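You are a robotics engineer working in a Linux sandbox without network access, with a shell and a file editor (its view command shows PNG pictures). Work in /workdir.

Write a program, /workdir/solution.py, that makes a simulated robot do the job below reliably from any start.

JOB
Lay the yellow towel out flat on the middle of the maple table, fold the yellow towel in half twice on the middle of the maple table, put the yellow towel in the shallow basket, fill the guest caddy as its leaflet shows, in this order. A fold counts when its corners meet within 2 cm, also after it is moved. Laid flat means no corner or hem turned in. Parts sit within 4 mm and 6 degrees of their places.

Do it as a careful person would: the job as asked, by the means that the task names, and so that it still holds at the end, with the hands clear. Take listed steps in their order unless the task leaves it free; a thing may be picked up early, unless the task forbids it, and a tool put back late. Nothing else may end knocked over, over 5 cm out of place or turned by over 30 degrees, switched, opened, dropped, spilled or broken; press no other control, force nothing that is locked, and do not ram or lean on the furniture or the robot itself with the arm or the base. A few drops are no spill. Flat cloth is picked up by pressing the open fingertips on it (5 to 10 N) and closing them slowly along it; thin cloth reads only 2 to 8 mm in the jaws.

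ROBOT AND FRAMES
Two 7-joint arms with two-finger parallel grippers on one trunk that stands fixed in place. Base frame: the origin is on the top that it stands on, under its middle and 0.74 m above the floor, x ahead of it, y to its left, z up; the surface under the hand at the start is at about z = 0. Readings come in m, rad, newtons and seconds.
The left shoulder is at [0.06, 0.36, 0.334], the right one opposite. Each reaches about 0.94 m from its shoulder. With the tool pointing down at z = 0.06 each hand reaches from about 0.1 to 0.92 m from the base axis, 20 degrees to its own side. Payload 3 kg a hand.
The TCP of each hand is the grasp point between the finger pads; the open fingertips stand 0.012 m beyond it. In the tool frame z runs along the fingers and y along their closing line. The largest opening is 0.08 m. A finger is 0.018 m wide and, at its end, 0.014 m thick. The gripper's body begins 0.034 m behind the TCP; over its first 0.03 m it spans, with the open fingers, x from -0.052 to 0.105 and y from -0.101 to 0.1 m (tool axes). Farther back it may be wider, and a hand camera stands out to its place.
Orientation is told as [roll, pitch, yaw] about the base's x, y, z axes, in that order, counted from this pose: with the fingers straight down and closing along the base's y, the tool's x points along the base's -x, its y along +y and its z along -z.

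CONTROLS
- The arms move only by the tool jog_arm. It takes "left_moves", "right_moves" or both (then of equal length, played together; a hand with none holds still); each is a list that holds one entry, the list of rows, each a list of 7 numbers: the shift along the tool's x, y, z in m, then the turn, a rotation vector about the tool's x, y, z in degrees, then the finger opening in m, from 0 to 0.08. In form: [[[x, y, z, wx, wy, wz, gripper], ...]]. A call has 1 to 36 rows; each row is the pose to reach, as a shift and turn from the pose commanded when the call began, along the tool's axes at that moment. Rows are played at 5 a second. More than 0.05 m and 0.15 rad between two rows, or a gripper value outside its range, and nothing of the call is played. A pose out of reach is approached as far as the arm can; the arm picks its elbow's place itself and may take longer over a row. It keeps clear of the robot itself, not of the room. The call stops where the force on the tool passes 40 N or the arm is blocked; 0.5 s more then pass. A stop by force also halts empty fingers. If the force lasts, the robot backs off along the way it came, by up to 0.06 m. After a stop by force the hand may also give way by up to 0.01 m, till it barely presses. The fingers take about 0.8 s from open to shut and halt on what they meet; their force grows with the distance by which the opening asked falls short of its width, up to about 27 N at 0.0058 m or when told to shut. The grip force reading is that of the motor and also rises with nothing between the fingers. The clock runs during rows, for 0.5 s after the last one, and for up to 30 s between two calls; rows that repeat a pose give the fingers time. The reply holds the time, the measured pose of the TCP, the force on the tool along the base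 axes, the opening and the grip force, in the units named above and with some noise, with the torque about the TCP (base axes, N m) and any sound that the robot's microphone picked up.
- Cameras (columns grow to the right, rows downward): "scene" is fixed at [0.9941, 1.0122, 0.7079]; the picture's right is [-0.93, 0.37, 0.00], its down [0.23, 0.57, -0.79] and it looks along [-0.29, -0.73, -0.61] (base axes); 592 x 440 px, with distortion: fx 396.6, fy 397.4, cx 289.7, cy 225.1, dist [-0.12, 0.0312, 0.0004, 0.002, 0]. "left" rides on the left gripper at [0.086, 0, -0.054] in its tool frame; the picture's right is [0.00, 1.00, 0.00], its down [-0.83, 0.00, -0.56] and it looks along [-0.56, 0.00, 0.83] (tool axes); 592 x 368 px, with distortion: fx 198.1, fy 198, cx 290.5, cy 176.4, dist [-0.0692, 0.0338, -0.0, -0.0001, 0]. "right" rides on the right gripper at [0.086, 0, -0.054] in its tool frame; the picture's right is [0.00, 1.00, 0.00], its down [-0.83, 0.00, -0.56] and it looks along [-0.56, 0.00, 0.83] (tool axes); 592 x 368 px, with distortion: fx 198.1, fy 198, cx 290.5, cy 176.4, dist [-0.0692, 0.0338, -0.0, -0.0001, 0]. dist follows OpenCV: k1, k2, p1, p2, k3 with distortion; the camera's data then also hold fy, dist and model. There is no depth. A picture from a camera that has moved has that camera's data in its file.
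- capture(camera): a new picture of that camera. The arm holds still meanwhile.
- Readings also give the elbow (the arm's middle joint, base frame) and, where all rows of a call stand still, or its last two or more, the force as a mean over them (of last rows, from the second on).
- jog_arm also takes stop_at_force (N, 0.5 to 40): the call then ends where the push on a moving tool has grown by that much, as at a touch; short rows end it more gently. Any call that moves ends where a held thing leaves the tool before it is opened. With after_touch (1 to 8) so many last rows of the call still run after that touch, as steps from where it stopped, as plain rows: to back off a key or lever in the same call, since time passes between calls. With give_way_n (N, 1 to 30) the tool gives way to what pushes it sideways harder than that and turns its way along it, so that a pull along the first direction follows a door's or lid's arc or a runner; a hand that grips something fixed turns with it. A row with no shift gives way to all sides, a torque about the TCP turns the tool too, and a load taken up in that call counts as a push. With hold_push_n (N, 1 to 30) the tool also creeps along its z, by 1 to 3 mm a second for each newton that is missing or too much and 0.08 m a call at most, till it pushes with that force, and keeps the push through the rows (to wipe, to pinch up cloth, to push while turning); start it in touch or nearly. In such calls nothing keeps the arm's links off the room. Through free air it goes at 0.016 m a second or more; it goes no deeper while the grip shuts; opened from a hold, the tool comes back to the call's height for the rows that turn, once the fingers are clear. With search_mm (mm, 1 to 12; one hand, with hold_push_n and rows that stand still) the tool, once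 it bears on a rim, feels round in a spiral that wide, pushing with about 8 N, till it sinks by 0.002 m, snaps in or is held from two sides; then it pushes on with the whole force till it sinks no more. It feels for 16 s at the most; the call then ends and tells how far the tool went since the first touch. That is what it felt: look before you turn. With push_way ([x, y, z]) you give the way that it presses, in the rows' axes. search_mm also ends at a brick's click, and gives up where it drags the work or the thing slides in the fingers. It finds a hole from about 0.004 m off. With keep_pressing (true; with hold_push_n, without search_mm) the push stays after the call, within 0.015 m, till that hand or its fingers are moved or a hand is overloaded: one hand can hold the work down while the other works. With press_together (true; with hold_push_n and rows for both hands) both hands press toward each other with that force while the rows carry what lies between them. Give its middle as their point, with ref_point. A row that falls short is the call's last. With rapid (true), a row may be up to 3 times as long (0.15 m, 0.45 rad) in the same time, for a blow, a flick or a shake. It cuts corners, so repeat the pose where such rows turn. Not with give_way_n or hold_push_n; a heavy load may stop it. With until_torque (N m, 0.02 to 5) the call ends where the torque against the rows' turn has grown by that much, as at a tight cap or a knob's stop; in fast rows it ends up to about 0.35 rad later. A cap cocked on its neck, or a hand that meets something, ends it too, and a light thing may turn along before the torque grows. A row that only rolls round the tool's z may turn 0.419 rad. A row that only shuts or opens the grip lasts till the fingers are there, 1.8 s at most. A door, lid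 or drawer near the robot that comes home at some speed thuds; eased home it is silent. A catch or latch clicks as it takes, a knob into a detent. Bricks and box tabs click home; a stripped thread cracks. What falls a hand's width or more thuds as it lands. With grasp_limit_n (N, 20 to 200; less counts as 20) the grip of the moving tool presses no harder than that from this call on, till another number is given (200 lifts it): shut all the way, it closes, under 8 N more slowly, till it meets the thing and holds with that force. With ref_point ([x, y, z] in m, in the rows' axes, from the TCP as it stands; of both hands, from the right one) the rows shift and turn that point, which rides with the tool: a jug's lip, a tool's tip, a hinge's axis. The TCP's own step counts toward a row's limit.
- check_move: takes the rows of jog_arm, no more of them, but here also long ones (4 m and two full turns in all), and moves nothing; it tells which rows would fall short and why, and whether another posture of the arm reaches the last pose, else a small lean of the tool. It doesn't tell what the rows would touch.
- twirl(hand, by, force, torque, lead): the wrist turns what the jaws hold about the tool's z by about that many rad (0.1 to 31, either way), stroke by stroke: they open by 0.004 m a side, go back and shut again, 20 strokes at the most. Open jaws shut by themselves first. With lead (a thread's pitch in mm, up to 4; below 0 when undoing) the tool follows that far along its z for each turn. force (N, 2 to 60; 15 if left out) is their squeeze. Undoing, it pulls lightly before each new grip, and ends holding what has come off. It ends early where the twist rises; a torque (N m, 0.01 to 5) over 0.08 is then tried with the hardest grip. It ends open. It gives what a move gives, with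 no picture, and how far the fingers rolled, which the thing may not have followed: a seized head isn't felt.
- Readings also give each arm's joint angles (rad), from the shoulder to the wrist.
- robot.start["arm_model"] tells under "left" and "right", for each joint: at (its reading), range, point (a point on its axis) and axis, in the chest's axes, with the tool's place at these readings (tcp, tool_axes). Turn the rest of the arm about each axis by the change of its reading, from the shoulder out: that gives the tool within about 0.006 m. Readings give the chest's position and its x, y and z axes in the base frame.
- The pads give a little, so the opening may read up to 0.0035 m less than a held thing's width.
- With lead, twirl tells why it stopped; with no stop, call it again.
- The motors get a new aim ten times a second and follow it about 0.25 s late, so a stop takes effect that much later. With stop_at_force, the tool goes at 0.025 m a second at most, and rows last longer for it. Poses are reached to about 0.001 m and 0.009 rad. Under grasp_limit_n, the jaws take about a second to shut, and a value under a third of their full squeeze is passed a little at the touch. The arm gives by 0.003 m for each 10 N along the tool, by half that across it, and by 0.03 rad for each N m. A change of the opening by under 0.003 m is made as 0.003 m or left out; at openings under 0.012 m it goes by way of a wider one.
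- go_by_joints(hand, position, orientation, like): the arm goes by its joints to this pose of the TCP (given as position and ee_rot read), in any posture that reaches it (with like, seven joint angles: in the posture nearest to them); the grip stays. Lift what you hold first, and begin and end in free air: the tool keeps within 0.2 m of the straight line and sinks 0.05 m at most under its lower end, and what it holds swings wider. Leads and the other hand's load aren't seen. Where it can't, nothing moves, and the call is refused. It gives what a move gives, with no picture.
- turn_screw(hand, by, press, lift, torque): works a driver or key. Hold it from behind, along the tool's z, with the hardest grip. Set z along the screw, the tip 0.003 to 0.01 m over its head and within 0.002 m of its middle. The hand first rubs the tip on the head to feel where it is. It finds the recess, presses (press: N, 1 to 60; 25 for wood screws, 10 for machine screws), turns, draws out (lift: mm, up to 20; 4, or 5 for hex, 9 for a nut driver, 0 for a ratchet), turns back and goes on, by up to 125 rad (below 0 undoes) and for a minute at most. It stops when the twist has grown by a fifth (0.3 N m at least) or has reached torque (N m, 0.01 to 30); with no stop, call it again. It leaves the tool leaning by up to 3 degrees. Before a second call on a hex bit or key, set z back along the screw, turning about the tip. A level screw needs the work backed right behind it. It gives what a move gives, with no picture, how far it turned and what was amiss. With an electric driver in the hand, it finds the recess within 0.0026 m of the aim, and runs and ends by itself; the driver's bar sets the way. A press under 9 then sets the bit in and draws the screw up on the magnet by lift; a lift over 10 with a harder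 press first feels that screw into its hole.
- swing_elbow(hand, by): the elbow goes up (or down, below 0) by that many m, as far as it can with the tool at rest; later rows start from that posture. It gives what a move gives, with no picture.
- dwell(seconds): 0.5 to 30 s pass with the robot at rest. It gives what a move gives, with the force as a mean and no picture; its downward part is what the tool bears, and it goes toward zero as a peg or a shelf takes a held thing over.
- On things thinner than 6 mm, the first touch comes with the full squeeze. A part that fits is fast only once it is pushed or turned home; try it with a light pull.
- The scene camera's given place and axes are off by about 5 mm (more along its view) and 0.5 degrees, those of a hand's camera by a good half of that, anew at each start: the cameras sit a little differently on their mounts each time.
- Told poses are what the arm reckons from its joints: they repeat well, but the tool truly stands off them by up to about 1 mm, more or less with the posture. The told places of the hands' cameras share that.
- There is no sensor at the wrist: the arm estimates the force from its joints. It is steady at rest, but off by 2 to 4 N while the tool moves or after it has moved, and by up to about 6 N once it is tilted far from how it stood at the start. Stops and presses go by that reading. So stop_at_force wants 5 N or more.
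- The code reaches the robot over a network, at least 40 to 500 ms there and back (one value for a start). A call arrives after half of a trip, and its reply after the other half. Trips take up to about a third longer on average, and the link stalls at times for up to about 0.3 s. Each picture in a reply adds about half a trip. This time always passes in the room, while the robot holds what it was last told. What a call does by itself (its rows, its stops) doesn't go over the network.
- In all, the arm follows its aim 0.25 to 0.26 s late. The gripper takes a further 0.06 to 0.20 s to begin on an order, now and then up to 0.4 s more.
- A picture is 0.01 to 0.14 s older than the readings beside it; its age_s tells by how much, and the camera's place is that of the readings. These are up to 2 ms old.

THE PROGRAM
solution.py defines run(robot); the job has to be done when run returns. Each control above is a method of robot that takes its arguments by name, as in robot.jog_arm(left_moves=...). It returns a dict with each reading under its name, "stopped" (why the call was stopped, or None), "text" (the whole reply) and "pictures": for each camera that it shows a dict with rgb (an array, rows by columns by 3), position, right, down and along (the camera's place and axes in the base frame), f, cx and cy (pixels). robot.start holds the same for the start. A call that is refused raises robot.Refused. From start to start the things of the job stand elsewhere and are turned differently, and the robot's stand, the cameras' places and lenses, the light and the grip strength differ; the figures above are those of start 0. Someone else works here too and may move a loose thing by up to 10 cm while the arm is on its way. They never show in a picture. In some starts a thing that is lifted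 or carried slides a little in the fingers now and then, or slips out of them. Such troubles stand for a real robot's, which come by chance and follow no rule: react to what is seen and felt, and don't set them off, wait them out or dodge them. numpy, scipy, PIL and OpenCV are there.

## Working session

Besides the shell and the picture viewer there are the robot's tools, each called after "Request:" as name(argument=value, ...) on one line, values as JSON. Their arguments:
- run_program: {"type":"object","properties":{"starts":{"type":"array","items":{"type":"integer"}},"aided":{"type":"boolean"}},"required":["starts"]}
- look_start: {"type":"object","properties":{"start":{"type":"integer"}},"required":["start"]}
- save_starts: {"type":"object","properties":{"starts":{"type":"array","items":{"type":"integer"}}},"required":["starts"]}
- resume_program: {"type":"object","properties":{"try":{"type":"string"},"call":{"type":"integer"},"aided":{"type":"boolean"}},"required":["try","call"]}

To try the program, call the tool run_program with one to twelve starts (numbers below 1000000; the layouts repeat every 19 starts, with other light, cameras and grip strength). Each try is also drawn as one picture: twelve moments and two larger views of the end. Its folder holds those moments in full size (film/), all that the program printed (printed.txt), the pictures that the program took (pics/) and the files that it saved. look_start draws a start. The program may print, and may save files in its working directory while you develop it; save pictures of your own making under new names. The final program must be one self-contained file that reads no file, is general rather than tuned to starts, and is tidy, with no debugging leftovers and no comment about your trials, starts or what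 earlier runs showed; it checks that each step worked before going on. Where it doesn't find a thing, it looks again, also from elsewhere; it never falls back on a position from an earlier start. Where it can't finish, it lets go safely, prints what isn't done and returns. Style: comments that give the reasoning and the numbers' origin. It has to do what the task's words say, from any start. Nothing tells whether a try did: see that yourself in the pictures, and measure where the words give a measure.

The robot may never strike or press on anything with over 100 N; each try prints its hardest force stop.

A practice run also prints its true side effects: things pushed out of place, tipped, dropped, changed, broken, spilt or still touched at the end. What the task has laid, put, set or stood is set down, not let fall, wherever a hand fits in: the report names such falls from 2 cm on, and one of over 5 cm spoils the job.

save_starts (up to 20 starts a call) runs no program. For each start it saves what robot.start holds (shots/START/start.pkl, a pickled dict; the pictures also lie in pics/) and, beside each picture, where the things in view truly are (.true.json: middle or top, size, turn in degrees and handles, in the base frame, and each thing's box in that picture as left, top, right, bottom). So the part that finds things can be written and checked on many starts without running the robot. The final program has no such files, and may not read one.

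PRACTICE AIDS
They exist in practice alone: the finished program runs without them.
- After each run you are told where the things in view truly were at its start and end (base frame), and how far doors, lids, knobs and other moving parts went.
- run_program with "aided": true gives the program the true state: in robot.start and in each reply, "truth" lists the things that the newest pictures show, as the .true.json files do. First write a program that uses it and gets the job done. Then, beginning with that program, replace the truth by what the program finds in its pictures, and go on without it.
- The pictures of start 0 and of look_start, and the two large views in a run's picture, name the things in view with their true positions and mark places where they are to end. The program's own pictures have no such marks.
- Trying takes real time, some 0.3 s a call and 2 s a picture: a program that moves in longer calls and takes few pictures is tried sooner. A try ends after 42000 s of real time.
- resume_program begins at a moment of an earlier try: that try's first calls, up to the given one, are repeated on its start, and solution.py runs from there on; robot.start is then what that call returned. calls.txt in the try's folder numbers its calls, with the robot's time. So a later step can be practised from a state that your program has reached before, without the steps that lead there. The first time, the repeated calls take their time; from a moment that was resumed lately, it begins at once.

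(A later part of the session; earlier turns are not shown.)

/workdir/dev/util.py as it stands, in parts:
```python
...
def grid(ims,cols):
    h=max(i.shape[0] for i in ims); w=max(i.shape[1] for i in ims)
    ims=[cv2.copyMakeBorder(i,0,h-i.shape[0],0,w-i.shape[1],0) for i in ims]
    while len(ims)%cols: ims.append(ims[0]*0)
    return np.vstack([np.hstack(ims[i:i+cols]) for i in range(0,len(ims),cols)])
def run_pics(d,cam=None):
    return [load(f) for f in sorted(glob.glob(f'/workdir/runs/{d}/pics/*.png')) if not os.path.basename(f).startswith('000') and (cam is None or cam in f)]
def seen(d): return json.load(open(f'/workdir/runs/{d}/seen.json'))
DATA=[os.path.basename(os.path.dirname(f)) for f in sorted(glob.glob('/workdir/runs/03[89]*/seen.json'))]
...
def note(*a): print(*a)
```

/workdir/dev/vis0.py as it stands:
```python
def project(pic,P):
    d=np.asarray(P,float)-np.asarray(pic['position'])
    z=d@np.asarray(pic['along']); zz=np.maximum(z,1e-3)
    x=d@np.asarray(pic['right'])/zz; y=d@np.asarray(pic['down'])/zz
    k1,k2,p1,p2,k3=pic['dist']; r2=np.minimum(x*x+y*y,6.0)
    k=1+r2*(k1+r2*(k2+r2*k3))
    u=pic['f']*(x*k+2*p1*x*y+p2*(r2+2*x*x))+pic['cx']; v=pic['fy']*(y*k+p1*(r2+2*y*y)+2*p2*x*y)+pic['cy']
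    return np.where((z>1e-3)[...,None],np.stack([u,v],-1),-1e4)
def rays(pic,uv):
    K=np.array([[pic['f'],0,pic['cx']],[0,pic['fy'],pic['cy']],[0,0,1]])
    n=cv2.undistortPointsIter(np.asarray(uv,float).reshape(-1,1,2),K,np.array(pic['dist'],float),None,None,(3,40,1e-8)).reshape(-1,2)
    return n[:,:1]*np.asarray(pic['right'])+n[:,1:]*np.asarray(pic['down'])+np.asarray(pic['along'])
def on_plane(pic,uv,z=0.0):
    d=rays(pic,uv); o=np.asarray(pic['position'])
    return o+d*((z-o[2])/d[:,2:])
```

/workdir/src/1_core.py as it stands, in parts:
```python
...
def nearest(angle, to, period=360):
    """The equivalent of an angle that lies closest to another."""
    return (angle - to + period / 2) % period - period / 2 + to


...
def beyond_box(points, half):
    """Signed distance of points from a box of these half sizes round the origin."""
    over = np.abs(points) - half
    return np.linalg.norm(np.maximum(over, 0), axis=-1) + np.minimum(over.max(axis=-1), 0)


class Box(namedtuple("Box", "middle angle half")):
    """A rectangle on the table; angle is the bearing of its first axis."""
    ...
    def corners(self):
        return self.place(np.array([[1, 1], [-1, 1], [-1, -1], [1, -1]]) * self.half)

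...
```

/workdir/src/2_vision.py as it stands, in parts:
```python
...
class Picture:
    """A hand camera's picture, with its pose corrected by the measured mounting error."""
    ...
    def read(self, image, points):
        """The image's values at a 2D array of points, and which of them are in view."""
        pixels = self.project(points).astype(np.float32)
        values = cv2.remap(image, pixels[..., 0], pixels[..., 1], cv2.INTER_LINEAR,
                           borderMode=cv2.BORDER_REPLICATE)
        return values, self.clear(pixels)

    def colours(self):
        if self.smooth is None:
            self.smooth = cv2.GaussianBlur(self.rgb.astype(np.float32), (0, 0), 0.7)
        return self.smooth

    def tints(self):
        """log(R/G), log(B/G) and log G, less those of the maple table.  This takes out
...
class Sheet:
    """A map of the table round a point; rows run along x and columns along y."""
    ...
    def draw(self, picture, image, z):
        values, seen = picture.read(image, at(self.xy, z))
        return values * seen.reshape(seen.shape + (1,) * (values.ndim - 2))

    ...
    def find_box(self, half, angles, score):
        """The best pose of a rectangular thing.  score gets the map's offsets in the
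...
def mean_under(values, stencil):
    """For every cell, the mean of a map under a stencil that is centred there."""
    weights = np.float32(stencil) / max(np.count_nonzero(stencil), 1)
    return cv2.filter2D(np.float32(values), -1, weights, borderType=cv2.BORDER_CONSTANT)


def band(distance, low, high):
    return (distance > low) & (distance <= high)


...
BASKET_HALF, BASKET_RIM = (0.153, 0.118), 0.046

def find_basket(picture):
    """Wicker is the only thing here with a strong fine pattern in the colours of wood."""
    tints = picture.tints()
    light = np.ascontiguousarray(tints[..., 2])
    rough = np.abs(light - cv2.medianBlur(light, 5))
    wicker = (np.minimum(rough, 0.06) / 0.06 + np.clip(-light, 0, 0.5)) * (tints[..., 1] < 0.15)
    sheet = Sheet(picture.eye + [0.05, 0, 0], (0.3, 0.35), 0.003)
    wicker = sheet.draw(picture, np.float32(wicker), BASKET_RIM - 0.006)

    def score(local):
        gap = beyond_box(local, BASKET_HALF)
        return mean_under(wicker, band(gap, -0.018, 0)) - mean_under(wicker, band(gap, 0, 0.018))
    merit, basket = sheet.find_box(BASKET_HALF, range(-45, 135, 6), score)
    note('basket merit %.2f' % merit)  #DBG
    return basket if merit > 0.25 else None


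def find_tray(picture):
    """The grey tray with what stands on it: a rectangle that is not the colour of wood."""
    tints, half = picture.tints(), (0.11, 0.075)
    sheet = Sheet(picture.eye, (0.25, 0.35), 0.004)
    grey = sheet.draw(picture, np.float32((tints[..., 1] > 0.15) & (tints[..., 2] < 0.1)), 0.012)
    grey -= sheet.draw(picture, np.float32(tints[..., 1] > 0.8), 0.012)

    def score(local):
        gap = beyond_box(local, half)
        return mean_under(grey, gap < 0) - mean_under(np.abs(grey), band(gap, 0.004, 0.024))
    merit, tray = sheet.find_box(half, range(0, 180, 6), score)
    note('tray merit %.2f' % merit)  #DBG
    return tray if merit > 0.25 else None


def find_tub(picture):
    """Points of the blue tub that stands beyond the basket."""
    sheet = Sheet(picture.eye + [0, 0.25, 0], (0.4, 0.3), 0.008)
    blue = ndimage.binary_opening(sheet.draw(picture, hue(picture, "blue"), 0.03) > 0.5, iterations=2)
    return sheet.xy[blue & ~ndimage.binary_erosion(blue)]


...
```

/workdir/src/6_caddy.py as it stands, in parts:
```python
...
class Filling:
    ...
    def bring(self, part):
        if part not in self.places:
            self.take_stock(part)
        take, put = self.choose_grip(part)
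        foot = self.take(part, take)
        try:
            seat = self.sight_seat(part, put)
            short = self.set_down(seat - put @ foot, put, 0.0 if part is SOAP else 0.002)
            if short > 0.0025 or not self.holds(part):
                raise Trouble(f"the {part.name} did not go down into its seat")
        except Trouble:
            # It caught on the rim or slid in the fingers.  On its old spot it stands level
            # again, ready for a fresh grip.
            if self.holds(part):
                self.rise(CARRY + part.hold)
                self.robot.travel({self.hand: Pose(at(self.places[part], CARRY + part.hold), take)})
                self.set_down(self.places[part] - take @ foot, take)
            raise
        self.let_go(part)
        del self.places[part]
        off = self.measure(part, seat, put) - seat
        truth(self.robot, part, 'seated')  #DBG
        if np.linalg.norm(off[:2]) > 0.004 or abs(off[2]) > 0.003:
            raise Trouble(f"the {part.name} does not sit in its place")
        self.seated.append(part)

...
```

Request:
resume_program(try="043_start302", call=104, aided=true)

```text
start 302: the program ran to its end; ended at 161 s after 20 calls; force stops 0; side effects: gc dish is still touched; picture: runs/045_start302/film.png
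truly, at the start (base frame, m): yellow towel middle [0.536, 0.177, 0.024], its own corners [[0.521, 0.118, 0.003], [0.449, 0.24, 0.003], [0.503, 0.226, 0.052], [0.592, 0.084, 0.003]], 27% lying open; middle of the maple table top [0.46, 0.18, 0.0], turned 90.0 degrees; towel basket top [0.504, 0.428, 0.008], turned 61.0 degrees; bamboo guest caddy middle [0.637, -0.166, 0.008], turned 92.0 degrees; mini shampoo middle [0.422, -0.095, 0.043], turned 88.0 degrees; mini lotion middle [0.417, -0.251, 0.043], turned 88.0 degrees; mini body wash middle [0.421, -0.145, 0.043], turned 88.0 degrees; votive candle middle [0.419, -0.198, 0.025], turned 88.0 degrees; round guest dish middle [0.492, -0.111, 0.015], turned 88.0 degrees; guest cup middle [0.487, -0.241, 0.039], turned 88.0 degrees; round guest soap middle [0.491, -0.178, 0.015], turned 88.0 degrees; shallow basket middle [0.504, 0.428, 0.023], turned 61.0 degrees; gray toiletry tray middle [0.457, -0.174, 0.007], turned 88.0 degrees
truly, at the end (base frame, m): yellow towel middle [0.536, 0.177, 0.024], its own corners [[0.521, 0.118, 0.003], [0.449, 0.24, 0.003], [0.503, 0.226, 0.052], [0.592, 0.084, 0.003]], 27% lying open; middle of the maple table top [0.46, 0.18, 0.0], turned 90.0 degrees; towel basket top [0.504, 0.428, 0.008], turned 61.0 degrees; bamboo guest caddy middle [0.635, -0.167, 0.008], turned 91.0 degrees; mini shampoo middle [0.604, -0.243, 0.044], turned 87.0 degrees; mini lotion middle [0.602, -0.152, 0.044], turned 87.0 degrees; mini body wash middle [0.603, -0.197, 0.044], turned 86.0 degrees; votive candle middle [0.602, -0.098, 0.026], turned 87.0 degrees; round guest dish middle [0.662, -0.214, 0.042], turned -13.0 degrees; guest cup middle [0.487, -0.241, 0.039], turned 88.0 degrees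; round guest soap middle [0.491, -0.178, 0.015], turned 88.0 degrees; gray toiletry tray middle [0.457, -0.174, 0.007], turned 88.0 degrees; shallow basket middle [0.504, 0.428, 0.023], turned 61.0 degrees; small wash tub middle [0.35, -0.452, 0.023], turned 90.0 degrees; red t-shirt middle [0.347, -0.461, 0.036], its own corners (two of the hem, then the upper outer ends) [[0.426, -0.457, 0.005], [0.354, -0.465, 0.005], [0.298, -0.363, 0.005], [0.402, -0.538, 0.005]], the middle of its top edge [0.263, -0.438, 0.009], 20% lying open
(0, 0) [0.4,0.3,-14.1] [-3.3,-2.4,5.1] [0.664, -0.212, 0.016] [0.005, 0.027] 0 [0.635, -0.166] 92
(0.0035, 0) [2.4,-0.9,-14.2] [-1.9,-0.5,4.0] [0.665, -0.213, 0.016] [0.005, 0.027] 0 [0.637, -0.167] 92
(0.0015, 0.0018) [2.3,-0.3,-14.2] [-2.5,-0.3,3.8] [0.665, -0.213, 0.016] [0.005, 0.027] 0 [0.637, -0.166] 92
(0, -0.0005) [-0.5,-2.0,-14.2] [-2.9,0.4,3.5] [0.662, -0.214, 0.016] [0.005, 0.027] 0 [0.635, -0.167] 91
```

```bash
cd /workdir; python3 - <<'EOF'
s=open('src/6_caddy.py').read()
s=s.replace("if np.linalg.norm(off[:2]) > 0.004 or abs(off[2]) > 0.003:","if np.linalg.norm(off[:2]) > 0.005 or abs(off[2]) > 0.003:  # stirring shifts the caddy by 2 mm")
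open('src/6_caddy.py','w').write(s)
EOF
cd dev; cat > t6.py <<'EOF'
from util import *
exec(open('../src/1_core.py').read()+open('../src/2_vision.py').read())
ims=[]
for d in [DATA[0],DATA[7],DATA[12]]:
    S=seen(d)['shallow basket']; B=Box(np.array(S['centre'][:2]),S['yaw']+90,np.array(BASKET_HALF))
    for p in [Picture(p,np.zeros(6)) for p in run_pics(d,'left')][:2]:
        sh=Sheet(B.middle,(.2,.22),.0015); t=p.tints(); light=np.ascontiguousarray(t[...,2])
        rough=np.minimum(np.abs(light-cv2.medianBlur(light,5)),.12)/.12*255
        a=sh.draw(p,p.colours(),.044)[...,::-1].astype(np.uint8).copy(); r=cv2.cvtColor(sh.draw(p,rough,.044).astype(np.uint8),cv2.COLOR_GRAY2BGR)
        for im in(a,r): cv2.polylines(im,[np.int32(((B.corners()-sh.xy[0,0])/.0015)[:,::-1])],True,(0,255,0),1); ims.append(im)
cv2.imwrite('/workdir/v/a.png',grid(ims,4))
EOF
python3 t6.py
```

```text
(no output)
```

View /workdir/v/a.png

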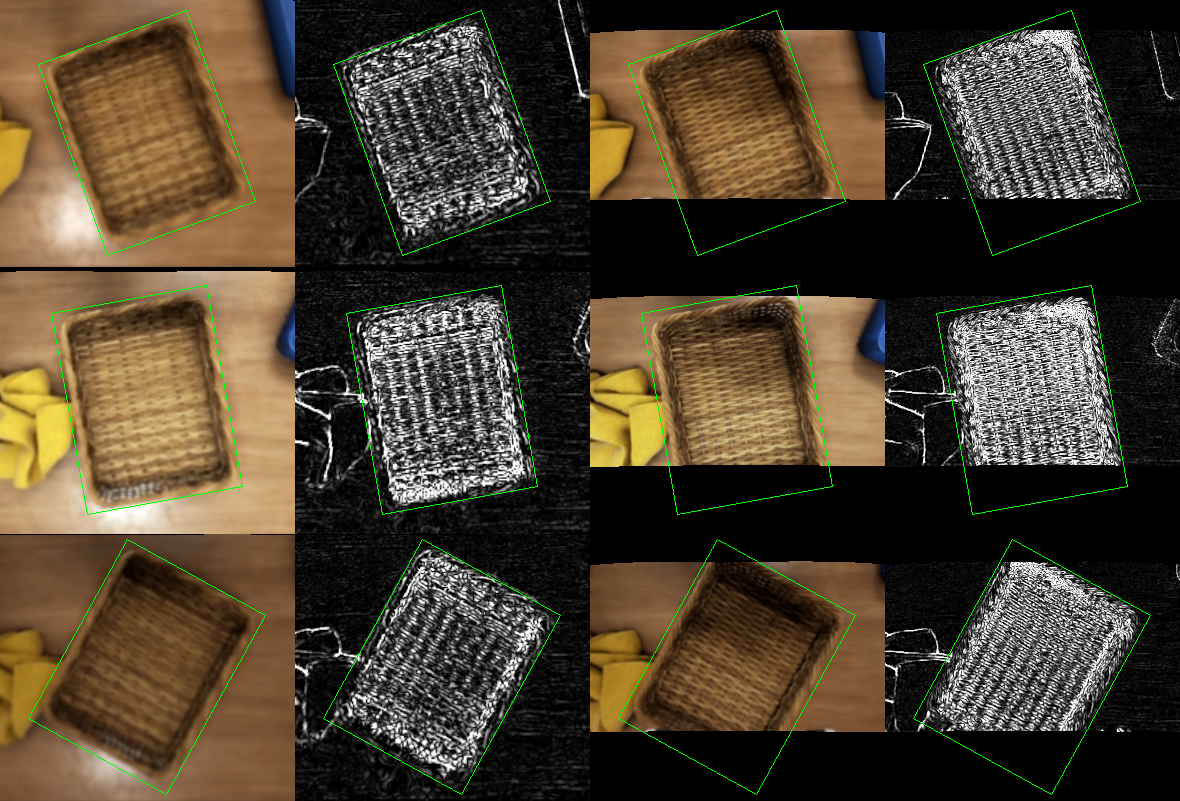

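```bash
cd /workdir; python3 - <<'EOF'
s=open('src/2_vision.py').read()
a=s.index('def find_basket'); b=s.index('def find_tray')
s=s[:a]+'''def find_basket(picture):
    """Wicker is the only thing here with a strong fine pattern in the colours of wood.  Its
    braided rim, 13 mm wide, looks like the table, but the walls within it are dark."""
    tints = picture.tints()
    light = np.ascontiguousarray(tints[..., 2])
    wood = (np.abs(tints[..., 0]) < 0.2) & (tints[..., 1] < 0.15)
    rough = np.minimum(np.abs(light - cv2.medianBlur(light, 5)) / 0.05, 1) * wood
    dark = np.clip(cv2.GaussianBlur(light, (0, 0), 5) - light, -0.2, 0.2) / 0.2 * wood
    sheet = Sheet(picture.eye + [0.03, 0, 0], (0.33, 0.35), 0.003)
    rough, dark = (sheet.draw(picture, np.float32(image), BASKET_RIM - 0.004) for image in (rough, dark))

    def score(local):
        gap = beyond_box(local, BASKET_HALF) + 0.013
        return (mean_under(rough, band(gap, -0.025, 0)) - mean_under(rough, band(gap, 0.01, 0.03))
                + mean_under(dark, band(gap, -0.01, 0)) - mean_under(dark, band(gap, 0, 0.01)))
    merit, basket = sheet.find_box(BASKET_HALF, range(-45, 135, 6), score)
    note('basket merit %.2f' % merit, basket.middle, basket.angle)  #DBG
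    return basket if merit > 0.45 else None


'''+s[b:]
open('src/2_vision.py','w').write(s)
EOF
cd dev; cat > t7.py <<'EOF'
import sys,time,io,contextlib
from util import *
exec(open('../src/1_core.py').read()+open('../src/2_vision.py').read())
np.set_printoptions(precision=0, suppress=True, linewidth=170)
for d in DATA:
    S=seen(d); L=[Picture(p,np.zeros(6)) for p in run_pics(d,'left')]; R=[Picture(p,np.zeros(6)) for p in run_pics(d,'right')]
    buf=io.StringIO(); t=S['shallow basket']
    with contextlib.redirect_stdout(buf):
        T=time.process_time(); out=[find_basket(p) for p in (L[0],L[1],R[0],R[5])]; T=time.process_time()-T
    tub=find_tub(L[0])
    print(d[9:],*[None if b is None else np.r_[(b.middle-t['centre'][:2])*1000,nearest(b.angle-t['yaw']-90,0,180)] for b in out],' '.join(l.split()[2] for l in buf.getvalue().splitlines()),'| tub',len(tub),(tub.min(0)*1000,tub.max(0)*1000) if len(tub) else '', S.get('small towel tub',{}).get('centre'),S.get('small towel tub',{}).get('yaw'))
print(T/4,S.get('small towel tub'))
EOF
python3 t7.py | sed 's/array//g'
```

```text
190 [-4. -2. -1.] [-4. -1. -1.] None None 1.45 0.86 0.38 0.27 | tub 76 (([303., 674.]), ([447., 914.])) [0.312, 0.791, 0.023] 102.0
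191 [-3. -3.  0.] [-48.   6.   0.] None None 1.49 0.91 0.35 0.38 | tub 107 (([312., 710.]), ([599., 974.])) [0.456, 0.842, 0.023] 76.0
192 [ 1. -6. -1.] [ 0. -2. -1.] [ 199. -760.  -27.] None 1.56 0.89 0.48 0.32 | tub 83 (([304., 790.]), ([ 480., 1014.])) [0.34, 0.907, 0.023] 87.0
193 [-6.  0. -1.] [-51.  -9.  -1.] None None 1.41 0.69 0.37 0.33 | tub 85 (([304., 699.]), ([480., 923.])) [0.35, 0.814, 0.023] 90.0
194 [-10.  -4.  -1.] [-51.   6.  -1.] None None 1.40 0.76 0.42 0.33 | tub 94 (([312., 755.]), ([528., 987.])) [0.397, 0.875, 0.023] 90.0
196 [-7. -5.  0.] [-6. -3.  1.] None None 1.58 0.90 0.39 0.26 | tub 69 (([304., 566.]), ([408., 790.])) None None
197 [-5. -1. -1.] [-51.  -3.  -1.] None None 1.58 0.99 0.33 0.36 | tub 92 (([303., 618.]), ([511., 858.])) [0.377, 0.74, 0.023] 80.0
198 [2. 2. 0.] [-48.  -5.   0.] None None 1.52 0.87 0.40 0.25 | tub 80 (([304., 625.]), ([488., 881.])) [0.336, 0.762, 0.023] 65.0
199 [-1. -1.  0.] [-48.   4.  -1.] None None 1.44 0.91 0.41 0.35 | tub 86 (([303., 776.]), ([ 487., 1048.])) None None
203 [ 3. -2.  0.] [-46.   0.   0.] None None 1.50 0.89 0.38 0.36 | tub 106 (([336., 617.]), ([632., 881.])) [0.478, 0.752, 0.023] 105.0
205 [-3. -4.  0.] [-48.   4.   1.] None None 1.40 0.92 0.38 0.30 | tub 77 (([311., 414.]), ([455., 638.])) None None
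206 [-3.  4. -1.] [-4.  3. -1.] None None 1.33 0.70 0.39 0.33 | tub 99 (([312., 806.]), ([ 552., 1038.])) [0.417, 0.915, 0.023] 87.0
207 [-4. -1.  0.] [-8.  3.  1.] None None 1.37 0.80 0.37 0.34 | tub 60 (([303., 674.]), ([375., 890.])) None None
214 [-1. -3.  0.] [-48.  -6.   0.] None None 1.55 0.92 0.37 0.31 | tub 65 (([304., 776.]), ([ 400., 1000.])) [0.264, 0.883, 0.023] 99.0
0.6006264292499992 {'name': 'small towel tub', 'centre': [0.264, 0.883, 0.023], 'size': [0.2, 0.27, 0.045], 'yaw': 99.0, 'tilt': 0, 'foot_top_z': [0.0, 0.045]}
```

```bash
cd /workdir; sed -i 's/return basket if merit > 0.45 else None/return basket if merit > 1.05 else None  # a basket in full view has 1.3 or more/' src/2_vision.py; cd dev; for f in e5 e7 e8 e17 e18 e24 e27; do echo "## $f"; cat $f.py; done
```

```text
## e5
def run(robot):
    global T0; T0=time.time()
    try: run2(robot)
    except SystemError as e: print(e)
def run2(robot):
    b=Bot(robot); V=[(0.028,0.045,9),(0.035,0.055,10)]
    yc=b.thing('middle of the maple table')['top'][1]-0.015; xc=0.56
    b.move({'left':[view_pose('left',[0.53,yc],0.27)],'right':[W('right',[0.5,yc-0.38,0.3],0,0.08)]},step=0.045,turn=0.14)
    P=outline(b.cap('left'),0.015); T=tips(P)
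    tip,inw,_,_=min(T,key=lambda t:abs(t[2]-85)+4000*t[3])
    y0=near_yaw(ang(inw),0)
    if not try_pinch(b,'left',tip,inw,y0,[(0.018,0.055,7),(0.03,0.06,8)]): return
    L,tip,inw=trail(b,xc,yc,np.clip(y0,-60,60))
    b.move({'left':[([xc,yc+0.17,0.08],None,None),(None,None,0.05),(None,None,0.05),([xc,yc+0.12,0.17],None,0.05)],'right':[W('right',[0.5,yc-0.42,0.3]),(None,),(None,),(None,)]},step=0.045,turn=0.14)
    y0=near_yaw(ang(inw),30)
    if not try_pinch(b,'left',tip,inw,y0,V): return
    offL=y0-ang(inw)
    L,tip,inw=trail(b,xc,yc,np.clip(y0,-60,60))
    if L<0.40: return
    y1=near_yaw(ang(inw),-30)
    if not try_pinch(b,'right',tip,inw,y1,V): return
    yaws=(near_yaw(-90+offL,-30),near_yaw(90+y1-ang(inw),30))
    b.move({'left':[(b.pos('left')+[0,0,0.05],None,None)],'right':[(b.pos('right')+[0,0,0.12],None,None)]})
    d=taut(b,0.45,yc,0.30,yaws,0.39,0.47)-0.03; b.cap('scene'); tw(b,'W')
    P2=lambda x,z:([x,yc+d/2,z],[x,yc-d/2,z])
    both(b,[P2(0.42,0.26),P2(0.52,0.18),P2(0.63,0.09),P2(0.67,0.05)],yaws,step=0.035)
    release(b,('right',))
    b.move({'right':[view_pose('right',[0.56,yc-0.08],0.30)]},turn=0.14)
    P=outline(b.cap('right')); tw(b,'W seen'); T=tips(P)
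    c=corners(b); A=int(np.argmin(np.linalg.norm(c-b.pos('left'),axis=1))); D={0:1,1:0,2:3,3:2}[A]
    tip,inw,_,_=min(T,key=lambda t:np.linalg.norm(t[0]-c[D,:2])); print('D',c[D],tip)
    if np.linalg.norm(tip-c[D,:2])>0.03 or np.linalg.norm(tip-b.pos('left')[:2])<0.25: return
    y1=near_yaw(ang(inw),0); offR=y1-ang(inw)
    if not try_pinch(b,'right',tip,inw,y1,V): return
    yaws=(near_yaw(-135+offL,0),near_yaw(135+offR,0))
    b.move({'left':[(b.pos('left')+[0,0,0.1],None,None)],'right':[(b.pos('right')+[0,0,0.1],None,None)]})
    d=taut(b,0.45,yc,0.33,yaws,0.31,0.39); b.cap('scene'); tw(b,'taut')
    lay(b,yc,d-0.012,0.69,1,yaws); tw(b,'lay'); release(b,('left','right'),d=(0.03,0,0.08))
    top_look(b,0.57,yc,'flat?')
## e7
def run(robot):
    global T0; T0=time.time()
    try: run2(robot)
    except SystemError as e: print(e)
def shake(b,d,n=2):
    paths={h:[] for h in('left','right')}
    for h in paths:
        p,R=b.pos(h),b.rot(h)
        for k in range(n): paths[h]+=[(p+d,R,0),(p+d,R,0),(p,R,0),(p,R,0)]
    b.play(paths,rapid=True)
def run2(robot):
    b=Bot(robot); yc=0.265
    if b.last['time']>90:
        b.move({'left':[(b.pos('left')+[0.06,-0.01,0.05],None,None)],'right':[(b.pos('right')+[0.06,0.01,0.05],None,None)]})
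        shake(b,np.array([0,0,0.12])); b.cap('scene'); tw(b,'shake z')
        shake(b,np.array([0.12,0,0])); b.cap('scene'); tw(b,'shake x')
        d=0.378; yaws=(-45,90)
    else:
        release(b,('left',))
        b.move({'left':[view_pose('left',[0.54,yc+0.05],0.30)]},turn=0.14)
        P=outline(b.cap('left')); tw(b,'W seen'); T=tips(P)
        c=corners(b); D=3
        tip,inw,_,_,sd=min(T,key=lambda t:np.linalg.norm(t[0]-c[D,:2])); print('D',c[D],tip,sd)
        sd.sort(key=lambda d:-d@(b.pos('right')[:2]-tip)); ul,us=sd
        y1=near_yaw(ang(us),-45); print(y1)
        pinch3(b,{'left':(tip+0.030*ul+0.016*us,y1,0.046)}); b.cap('left'); tw(b,'pinch')
        yaws=(0,45)
        b.move({'left':[(b.pos('left')+[0,0,0.1],None,None)],'right':[(b.pos('right')+[0,0,0.1],None,None)]}); b.cap('left'); tw(b,'lift')
        d=taut(b,0.45,yc,0.33,yaws,0.31,0.39); b.cap('scene'); b.cap('right'); b.cap('left'); tw(b,'taut')
    lay(b,yc,d-0.012,0.67,1,yaws); b.cap('right'); b.cap('left');tw(b,'lay'); release(b,('left','right'),g=0.05,d=(0.0,0,0.08))
    top_look(b,0.57,yc,'flat?')
## e8
def run(robot):
    global T0; T0=time.time()
    try: run2(robot)
    except SystemError as e: print(e)
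def unpinch(b,hands,g=0.05,up=0.07):
    b.move({h:[(None,None,g),(b.pos(h)+[0,0,up],None,g)] for h in hands},step=0.035)
def run2(robot):
    b=Bot(robot); yc=0.265
    c=corners(b)[:,:2]; L,R=c[0],c[1]; ul=unit(L-R); us=np.array([ul[1],-ul[0]])
    yaw=near_yaw(ang(us),0)
    pinch3(b,{'left':(L-0.030*ul+0.015*us,yaw,0.046),'right':(R+0.030*ul+0.015*us,yaw,0.046)},rate=0.009); b.cap('left'); b.cap('right'); tw(b,'pinch')
    b.move({h:[(b.pos(h)+[0.02,0,0.08],None,None)] for h in('left','right')})
    P=lambda x,z,d=0.335:([x,yc+d/2,z],[x,yc-d/2,z])
    both(b,[P(0.60,0.24),P(0.72,0.33),P(0.75,0.31)],(0,0),hold=3); b.cap('scene'); tw(b,'hang')
    both(b,[P(0.72,0.27),P(0.48,0.045),P(0.45,0.022)],(0,0),step=0.03); b.cap('left'); b.cap('right'); tw(b,'lay')
    unpinch(b,('left','right')); top_look(b,0.54,yc,'flat?')
    c=corners(b)[:,:2]; L=(c[0]+c[3])/2; R=(c[1]+c[2])/2; ul=unit(L-R)
    pinch3(b,{'left':(L-0.018*ul,near_yaw(ang(ul),90),0.05),'right':(R+0.018*ul,near_yaw(ang(ul),-90),0.05)},rate=0.009); b.cap('left'); b.cap('right'); tw(b,'pinch mid')
    b.move({h:[(b.pos(h)+[0,0,0.17],None,None)] for h in('left','right')},hold=2); b.cap('scene');  b.cap('left'); tw(b,'hang mid')
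    d=np.linalg.norm(b.pos('left')-b.pos('right'))
    both(b,[P(0.44,0.17,d),P(0.47,0.135,d),P(0.61,0.04,d),P(0.63,0.026,d)],(90,-90),step=0.025); b.cap('left'); b.cap('right'); tw(b,'lay mid')
    unpinch(b,('left','right')); top_look(b,0.54,yc,'fold1?')
## e17
def pair(x,y,z,d,lean,roll=0,g=0.0):
    return {'right':(np.array([x-d/2,y,z]),RX(roll)@rpy(0,-lean,0),g),'left':(np.array([x+d/2,y,z]),RX(roll)@rpy(0,-lean,180),g)}
def seq(ps): return {h:[p[h] for p in ps] for h in('left','right')}
def side(x,yl,yr,z,g=0.0,pitch=0):
    return {'right':(np.array([x,yr,z]),RY(pitch)@rpy(0,0,90),g),'left':(np.array([x,yl,z]),RY(pitch)@rpy(0,0,-90),g)}
def run2(robot):
    b=Bot(robot); tw(b); c=corners(b)[:,:2]; x,y=c.mean(0); d=0.236; lean=10
    b.move({'left':[([0.66,0.42,0.24],rpy(0,0,-90),0.05),([0.69,y+0.03,0.12],rpy(0,-lean,180),0.05)],'right':[([0.45,0.1,0.24],rpy(0,0,0),0.05),([0.44,y-0.03,0.12],rpy(0,-lean,0),0.05)]},turn=0.14)
    b.move(seq([pair(x,y,z,d,lean,g=0.05) for z in(0.06,0.028,0.018)]),turn=0.14)
    if b.pos('left')[2]>0.04: return
    squeeze(b,('left','right'),0.05,push=8,way=b.rot('right').T@[0,0,-1.0]); tw(b,'pinch')
    x-=0.02
    b.move(seq([pair(x,y,0.10,d,lean),pair(x,y-0.03,0.225,d,lean)]),hold=1); tw(b,'hang')
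    L=0.210; y0=0.05
    b.move(seq([pair(x,y0,0.235,d,lean)]),hold=2); tw(b,'hang')
    b.move(seq([pair(x,y0+h,z,d,lean,r) for h,z,r in [(0,L+0.006,0),(0.09,L-0.008,0),(0.15,L-0.035,0),(0.27,0.05,8),(0.29,0.028,10)]]),step=0.03); tw(b,'lay1')
    unpinch(b,('left','right'))
    b.move({'right':[([0.42,0.2,0.2],None,None),W('right',[0.5,-0.05,0.3],45)],'left':[([0.66,0.36,0.2],None,None),view_pose('left',[0.55,0.24],0.26,-90)]},turn=0.14); b.cap('left'); tw(b,'fold1?')
## e18
def seq(ps): return {h:[p[h] for p in ps] for h in('left','right')}
def side(x,yl,yr,z,g=0.0,pitch=0,lean=5):
    return {'right':(np.array([x,yr,z]),RY(pitch)@rpy(0,-lean,90),g),'left':(np.array([x,yl,z]),RY(pitch)@rpy(0,-lean,-90),g)}
def look(b,tag):
    b.move({'right':[W('right',[0.5,-0.05,0.3],45)],'left':[view_pose('left',[0.53,0.24],0.22,-90)]},turn=0.14); b.cap('left'); tw(b,tag)
def run2(robot):
    b=Bot(robot); tw(b); c=corners(b)[:,:2]; x=c[:,0].mean(); yr=c[:,1].max()+0.018; yl=c[:,1].mean()+0.208-0.022; o=0.056
    b.move(seq([side(x,yl+0.03,yr-0.05,0.15,o)]+[side(x,yl,yr,z,o) for z in(0.06,0.033,0.023)]),turn=0.14)
    if b.pos('left')[2]>0.04: return
    squeeze(b,('left','right'),o,push=9); b.cap('left'); b.cap('right'); tw(b,'pinch')
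    L=0.139
    b.move(seq([side(x,yl,yr,0.16)]),hold=1); b.cap('left'); b.cap('right'); tw(b,'hang')
    x0=0.68
    b.move(seq([side(x0,yl,yr,0.16)]),hold=2); tw(b,'hang')
    b.move(seq([side(x0-h,yl,yr,z,0,r) for h,z,r in [(0,L+0.006,0),(0.08,L-0.006,-8),(0.13,L-0.026,-15),(0.22,0.05,-22),(0.24,0.036,-22)]]),step=0.025); b.cap('left'); b.cap('right'); tw(b,'lay2')
    unpinch(b,('left','right')); look(b,'fold2?')
## e24
def run2(robot):
    b=Bot(robot); yl=b.pos('left')[1]-0.01; yr=b.pos('right')[1]-0.01; ln=10
    prof=[(0.745,0.155,25),(0.745,0.07,25),(0.70,0.04,20),(0.64,0.032,15),(0.53,0.032,10)]
    b.move(seq([side(0.58,yl,yr,0.16,0,-10,ln),side(0.745,yl,yr,0.16,0,-25,ln)]),hold=2,turn=0.14); tw(b,'hang')
    b.move(seq([side(x,yl,yr,z,0,-r,ln) for x,z,r in prof[:3]]),step=0.025,turn=0.14); tw(b,'edge'); print(b.last['right_elbow'])
    b.move(seq([side(x,yl,yr,z,0,-r,ln) for x,z,r in prof[3:]]),step=0.025,turn=0.14); b.cap('right'); b.cap('left'); tw(b,'lay2')
    b.move(seq([side(0.53,yl,yr,0.034,0.045,-10),side(0.52,yl,yr,0.10,0.045,0)]),turn=0.14); b.cap('right'); look(b,'fold2?')
    c=corners(b)[:,:2]; x=c[:,0].mean()-0.066; y=c[:,1].mean()+0.208-0.026; R=RX(-8)@rpy(0,0,0)
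    b.move({'left':[([x,y,0.07],R,0.07),([x,y,0.035],R,0.07),([x,y,0.028],R,0.07)]},turn=0.14); b.cap('left')
    squeeze(b,('left',),0.07); b.cap('left'); tw(b,'pinch')
    b.move({'left':[([x,y+0.04,0.085],None,None),([0.49,0.58,0.085],None,None)]},step=0.025); b.cap('left'); tw(b,'rim')
    b.move({'left':[([0.49,0.66,0.085],None,None),([0.49,0.71,0.06],None,None),([0.49,0.715,0.04],None,None)]},step=0.02); tw(b,'in')
    b.move({'left':[([0.49,0.70,0.04],None,0.045),([0.49,0.70,0.11],None,0.045),view_pose('left',[0.50,0.63],0.22)]},turn=0.14); b.cap('left'); tw(b,'end')
## e27
def run2(robot):
    b=Bot(robot); tw(b)
    xb,yb=0.489,0.637
    b.move({'left':[([xb,yb-0.003,0.08],None,None)]},step=0.02); tw(b,'a')
    b.move({'left':[([xb,yb+0.015,0.05],None,None)]},step=0.02); tw(b,'b')
    b.move({'left':[([xb,yb+0.03,0.036],None,None)]},step=0.02); b.cap('left'); tw(b,'in')
    b.move({'left':[([xb,yb+0.04,0.04],None,0.055),([xb,yb+0.04,0.11],None,0.055),view_pose('left',[xb-0.1,yb-0.03],0.16)]},turn=0.14); b.cap('left'); tw(b,'end')
```

```bash
cd /workdir; ls; ls src dev; wc -l src/*; cat build.py; cat dev/dbg.py
```

```text
build.py
dev
pics
runs
shots
solution.py
src
start0
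v
dev:
E.pkl
M.pkl
base0.py
cl0.py
col.py
d1.py
dbg.py
e1.py
e10.py
e11.py
e12.py
e13.py
e14.py
e15.py
e16.py
e17.py
e18.py
e19.py
e2.py
e20.py
e21.py
e22.py
e23.py
e24.py
e25.py
e26.py
e27.py
e3.py
e4.py
e5.py
e6.py
e7.py
e8.py
e9.py
fit0.py
fit1.py
kin0.py
layouts.py
m_caddy.py
m_jam.py
mont.py
ortho.py
ortho2.py
t1.py
t2.py
t3.py
t4.py
t5.py
t6.py
t7.py
util.py
v1.py
vis0.py

src:
1_core.py
2_vision.py
3_common.py
6_caddy.py
  276 src/1_core.py
  304 src/2_vision.py
   33 src/3_common.py
  222 src/6_caddy.py
  835 total
"""python3 build.py final | python3 build.py dev/m_xxx.py (development main)"""
import sys,glob,re
parts=[open(f).read() for f in sorted(glob.glob('/workdir/src/*.py'))]
s='\n'.join(parts)
if sys.argv[1]=='final':
    s=''.join(l for l in s.splitlines(True) if not l.rstrip().endswith('#DBG'))
else:
    s+=open('/workdir/dev/dbg.py').read()
    if sys.argv[1]!='debug': s+='\n\n'+open('/workdir/'+sys.argv[1]).read()
compile(s,'solution.py','exec')
open('/workdir/solution.py','w').write(s)
import symtable,builtins,ast
top=symtable.symtable(s,'s','exec'); known={x.get_name() for x in top.get_symbols() if x.is_assigned() or x.is_imported() or x.is_namespace()}|set(dir(builtins))
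used=set()
def walk(t):
    for x in t.get_symbols():
        if x.is_referenced() and (x.is_global() or t is top):
            used.add(x.get_name())
            if x.get_name() not in known: print('UNDEFINED',x.get_name(),'in',t.get_name())
    for c in t.get_children(): walk(c)
walk(top)
tree=ast.parse(s); attrs={n.attr for n in ast.walk(tree) if isinstance(n,ast.Attribute)}
defs={n.name for c in ast.walk(tree) if isinstance(c,ast.ClassDef) for n in c.body if isinstance(n,ast.FunctionDef)}
stored={n.attr for n in ast.walk(tree) if isinstance(n,ast.Attribute) and isinstance(n.ctx,ast.Store)}
for n in ast.walk(tree):
    if isinstance(n,ast.Attribute) and isinstance(n.value,ast.Name) and n.value.id in('self','robot') and n.attr not in defs|stored|{'middle','angle','half','start'}: print('UNKNOWN attr',n.attr,n.lineno)
if sys.argv[1]=='final': print('unused',known-used-set(dir(builtins))-{'run'},{d for d in defs-attrs if not d.startswith('__')})
print(len(s.splitlines()),'lines')


# ---- debugging helpers (development builds only)
import time as _time
_T0=_time.time()
np.set_printoptions(precision=3, suppress=True, linewidth=200)
def _f(a):
    if isinstance(a,float): return '%.4g'%a
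    if isinstance(a,np.ndarray): return str(a.round(1 if np.abs(a).max()>2 else 3).tolist()).replace(' ','')
    return str(a)
_LOG=[]
def note(*a):
    with open('log.txt','a') as f: f.write(' '.join(map(_f,a))+'\n')
def say(*a):
    note(*a); print(*map(_f,a),flush=True)
_N={'shampoo':'mini shampoo','body wash':'mini body wash','lotion':'mini lotion','candle':'votive candle','dish':'round guest dish','soap':'round guest soap','cup':'guest cup'}
def things(robot,cam='scene'):
    if 'truth' not in robot.link.start: return {}
    t=robot.link.capture(camera=cam)['truth']; t=t['things'] if isinstance(t,dict) else t
    return {x['name']:x for x in t}
def truth(robot,part,tag):
    for h in HANDS:
        if robot.point(h)[2]<0.2:
            t=things(robot,h).get(_N[part.name])
            if t: note('  T',tag,'t=%.0f'%robot.now['time'],(np.array(t['centre'])-robot.point(h))*1000,t['centre'],t['foot_top_z'],t['tilt'])
def true_y(link):
    t=link.start['truth']; t=t['things'] if isinstance(t,dict) else t
    return [x for x in t if x['name']=='middle of the maple table'][0]['top'][1]
```

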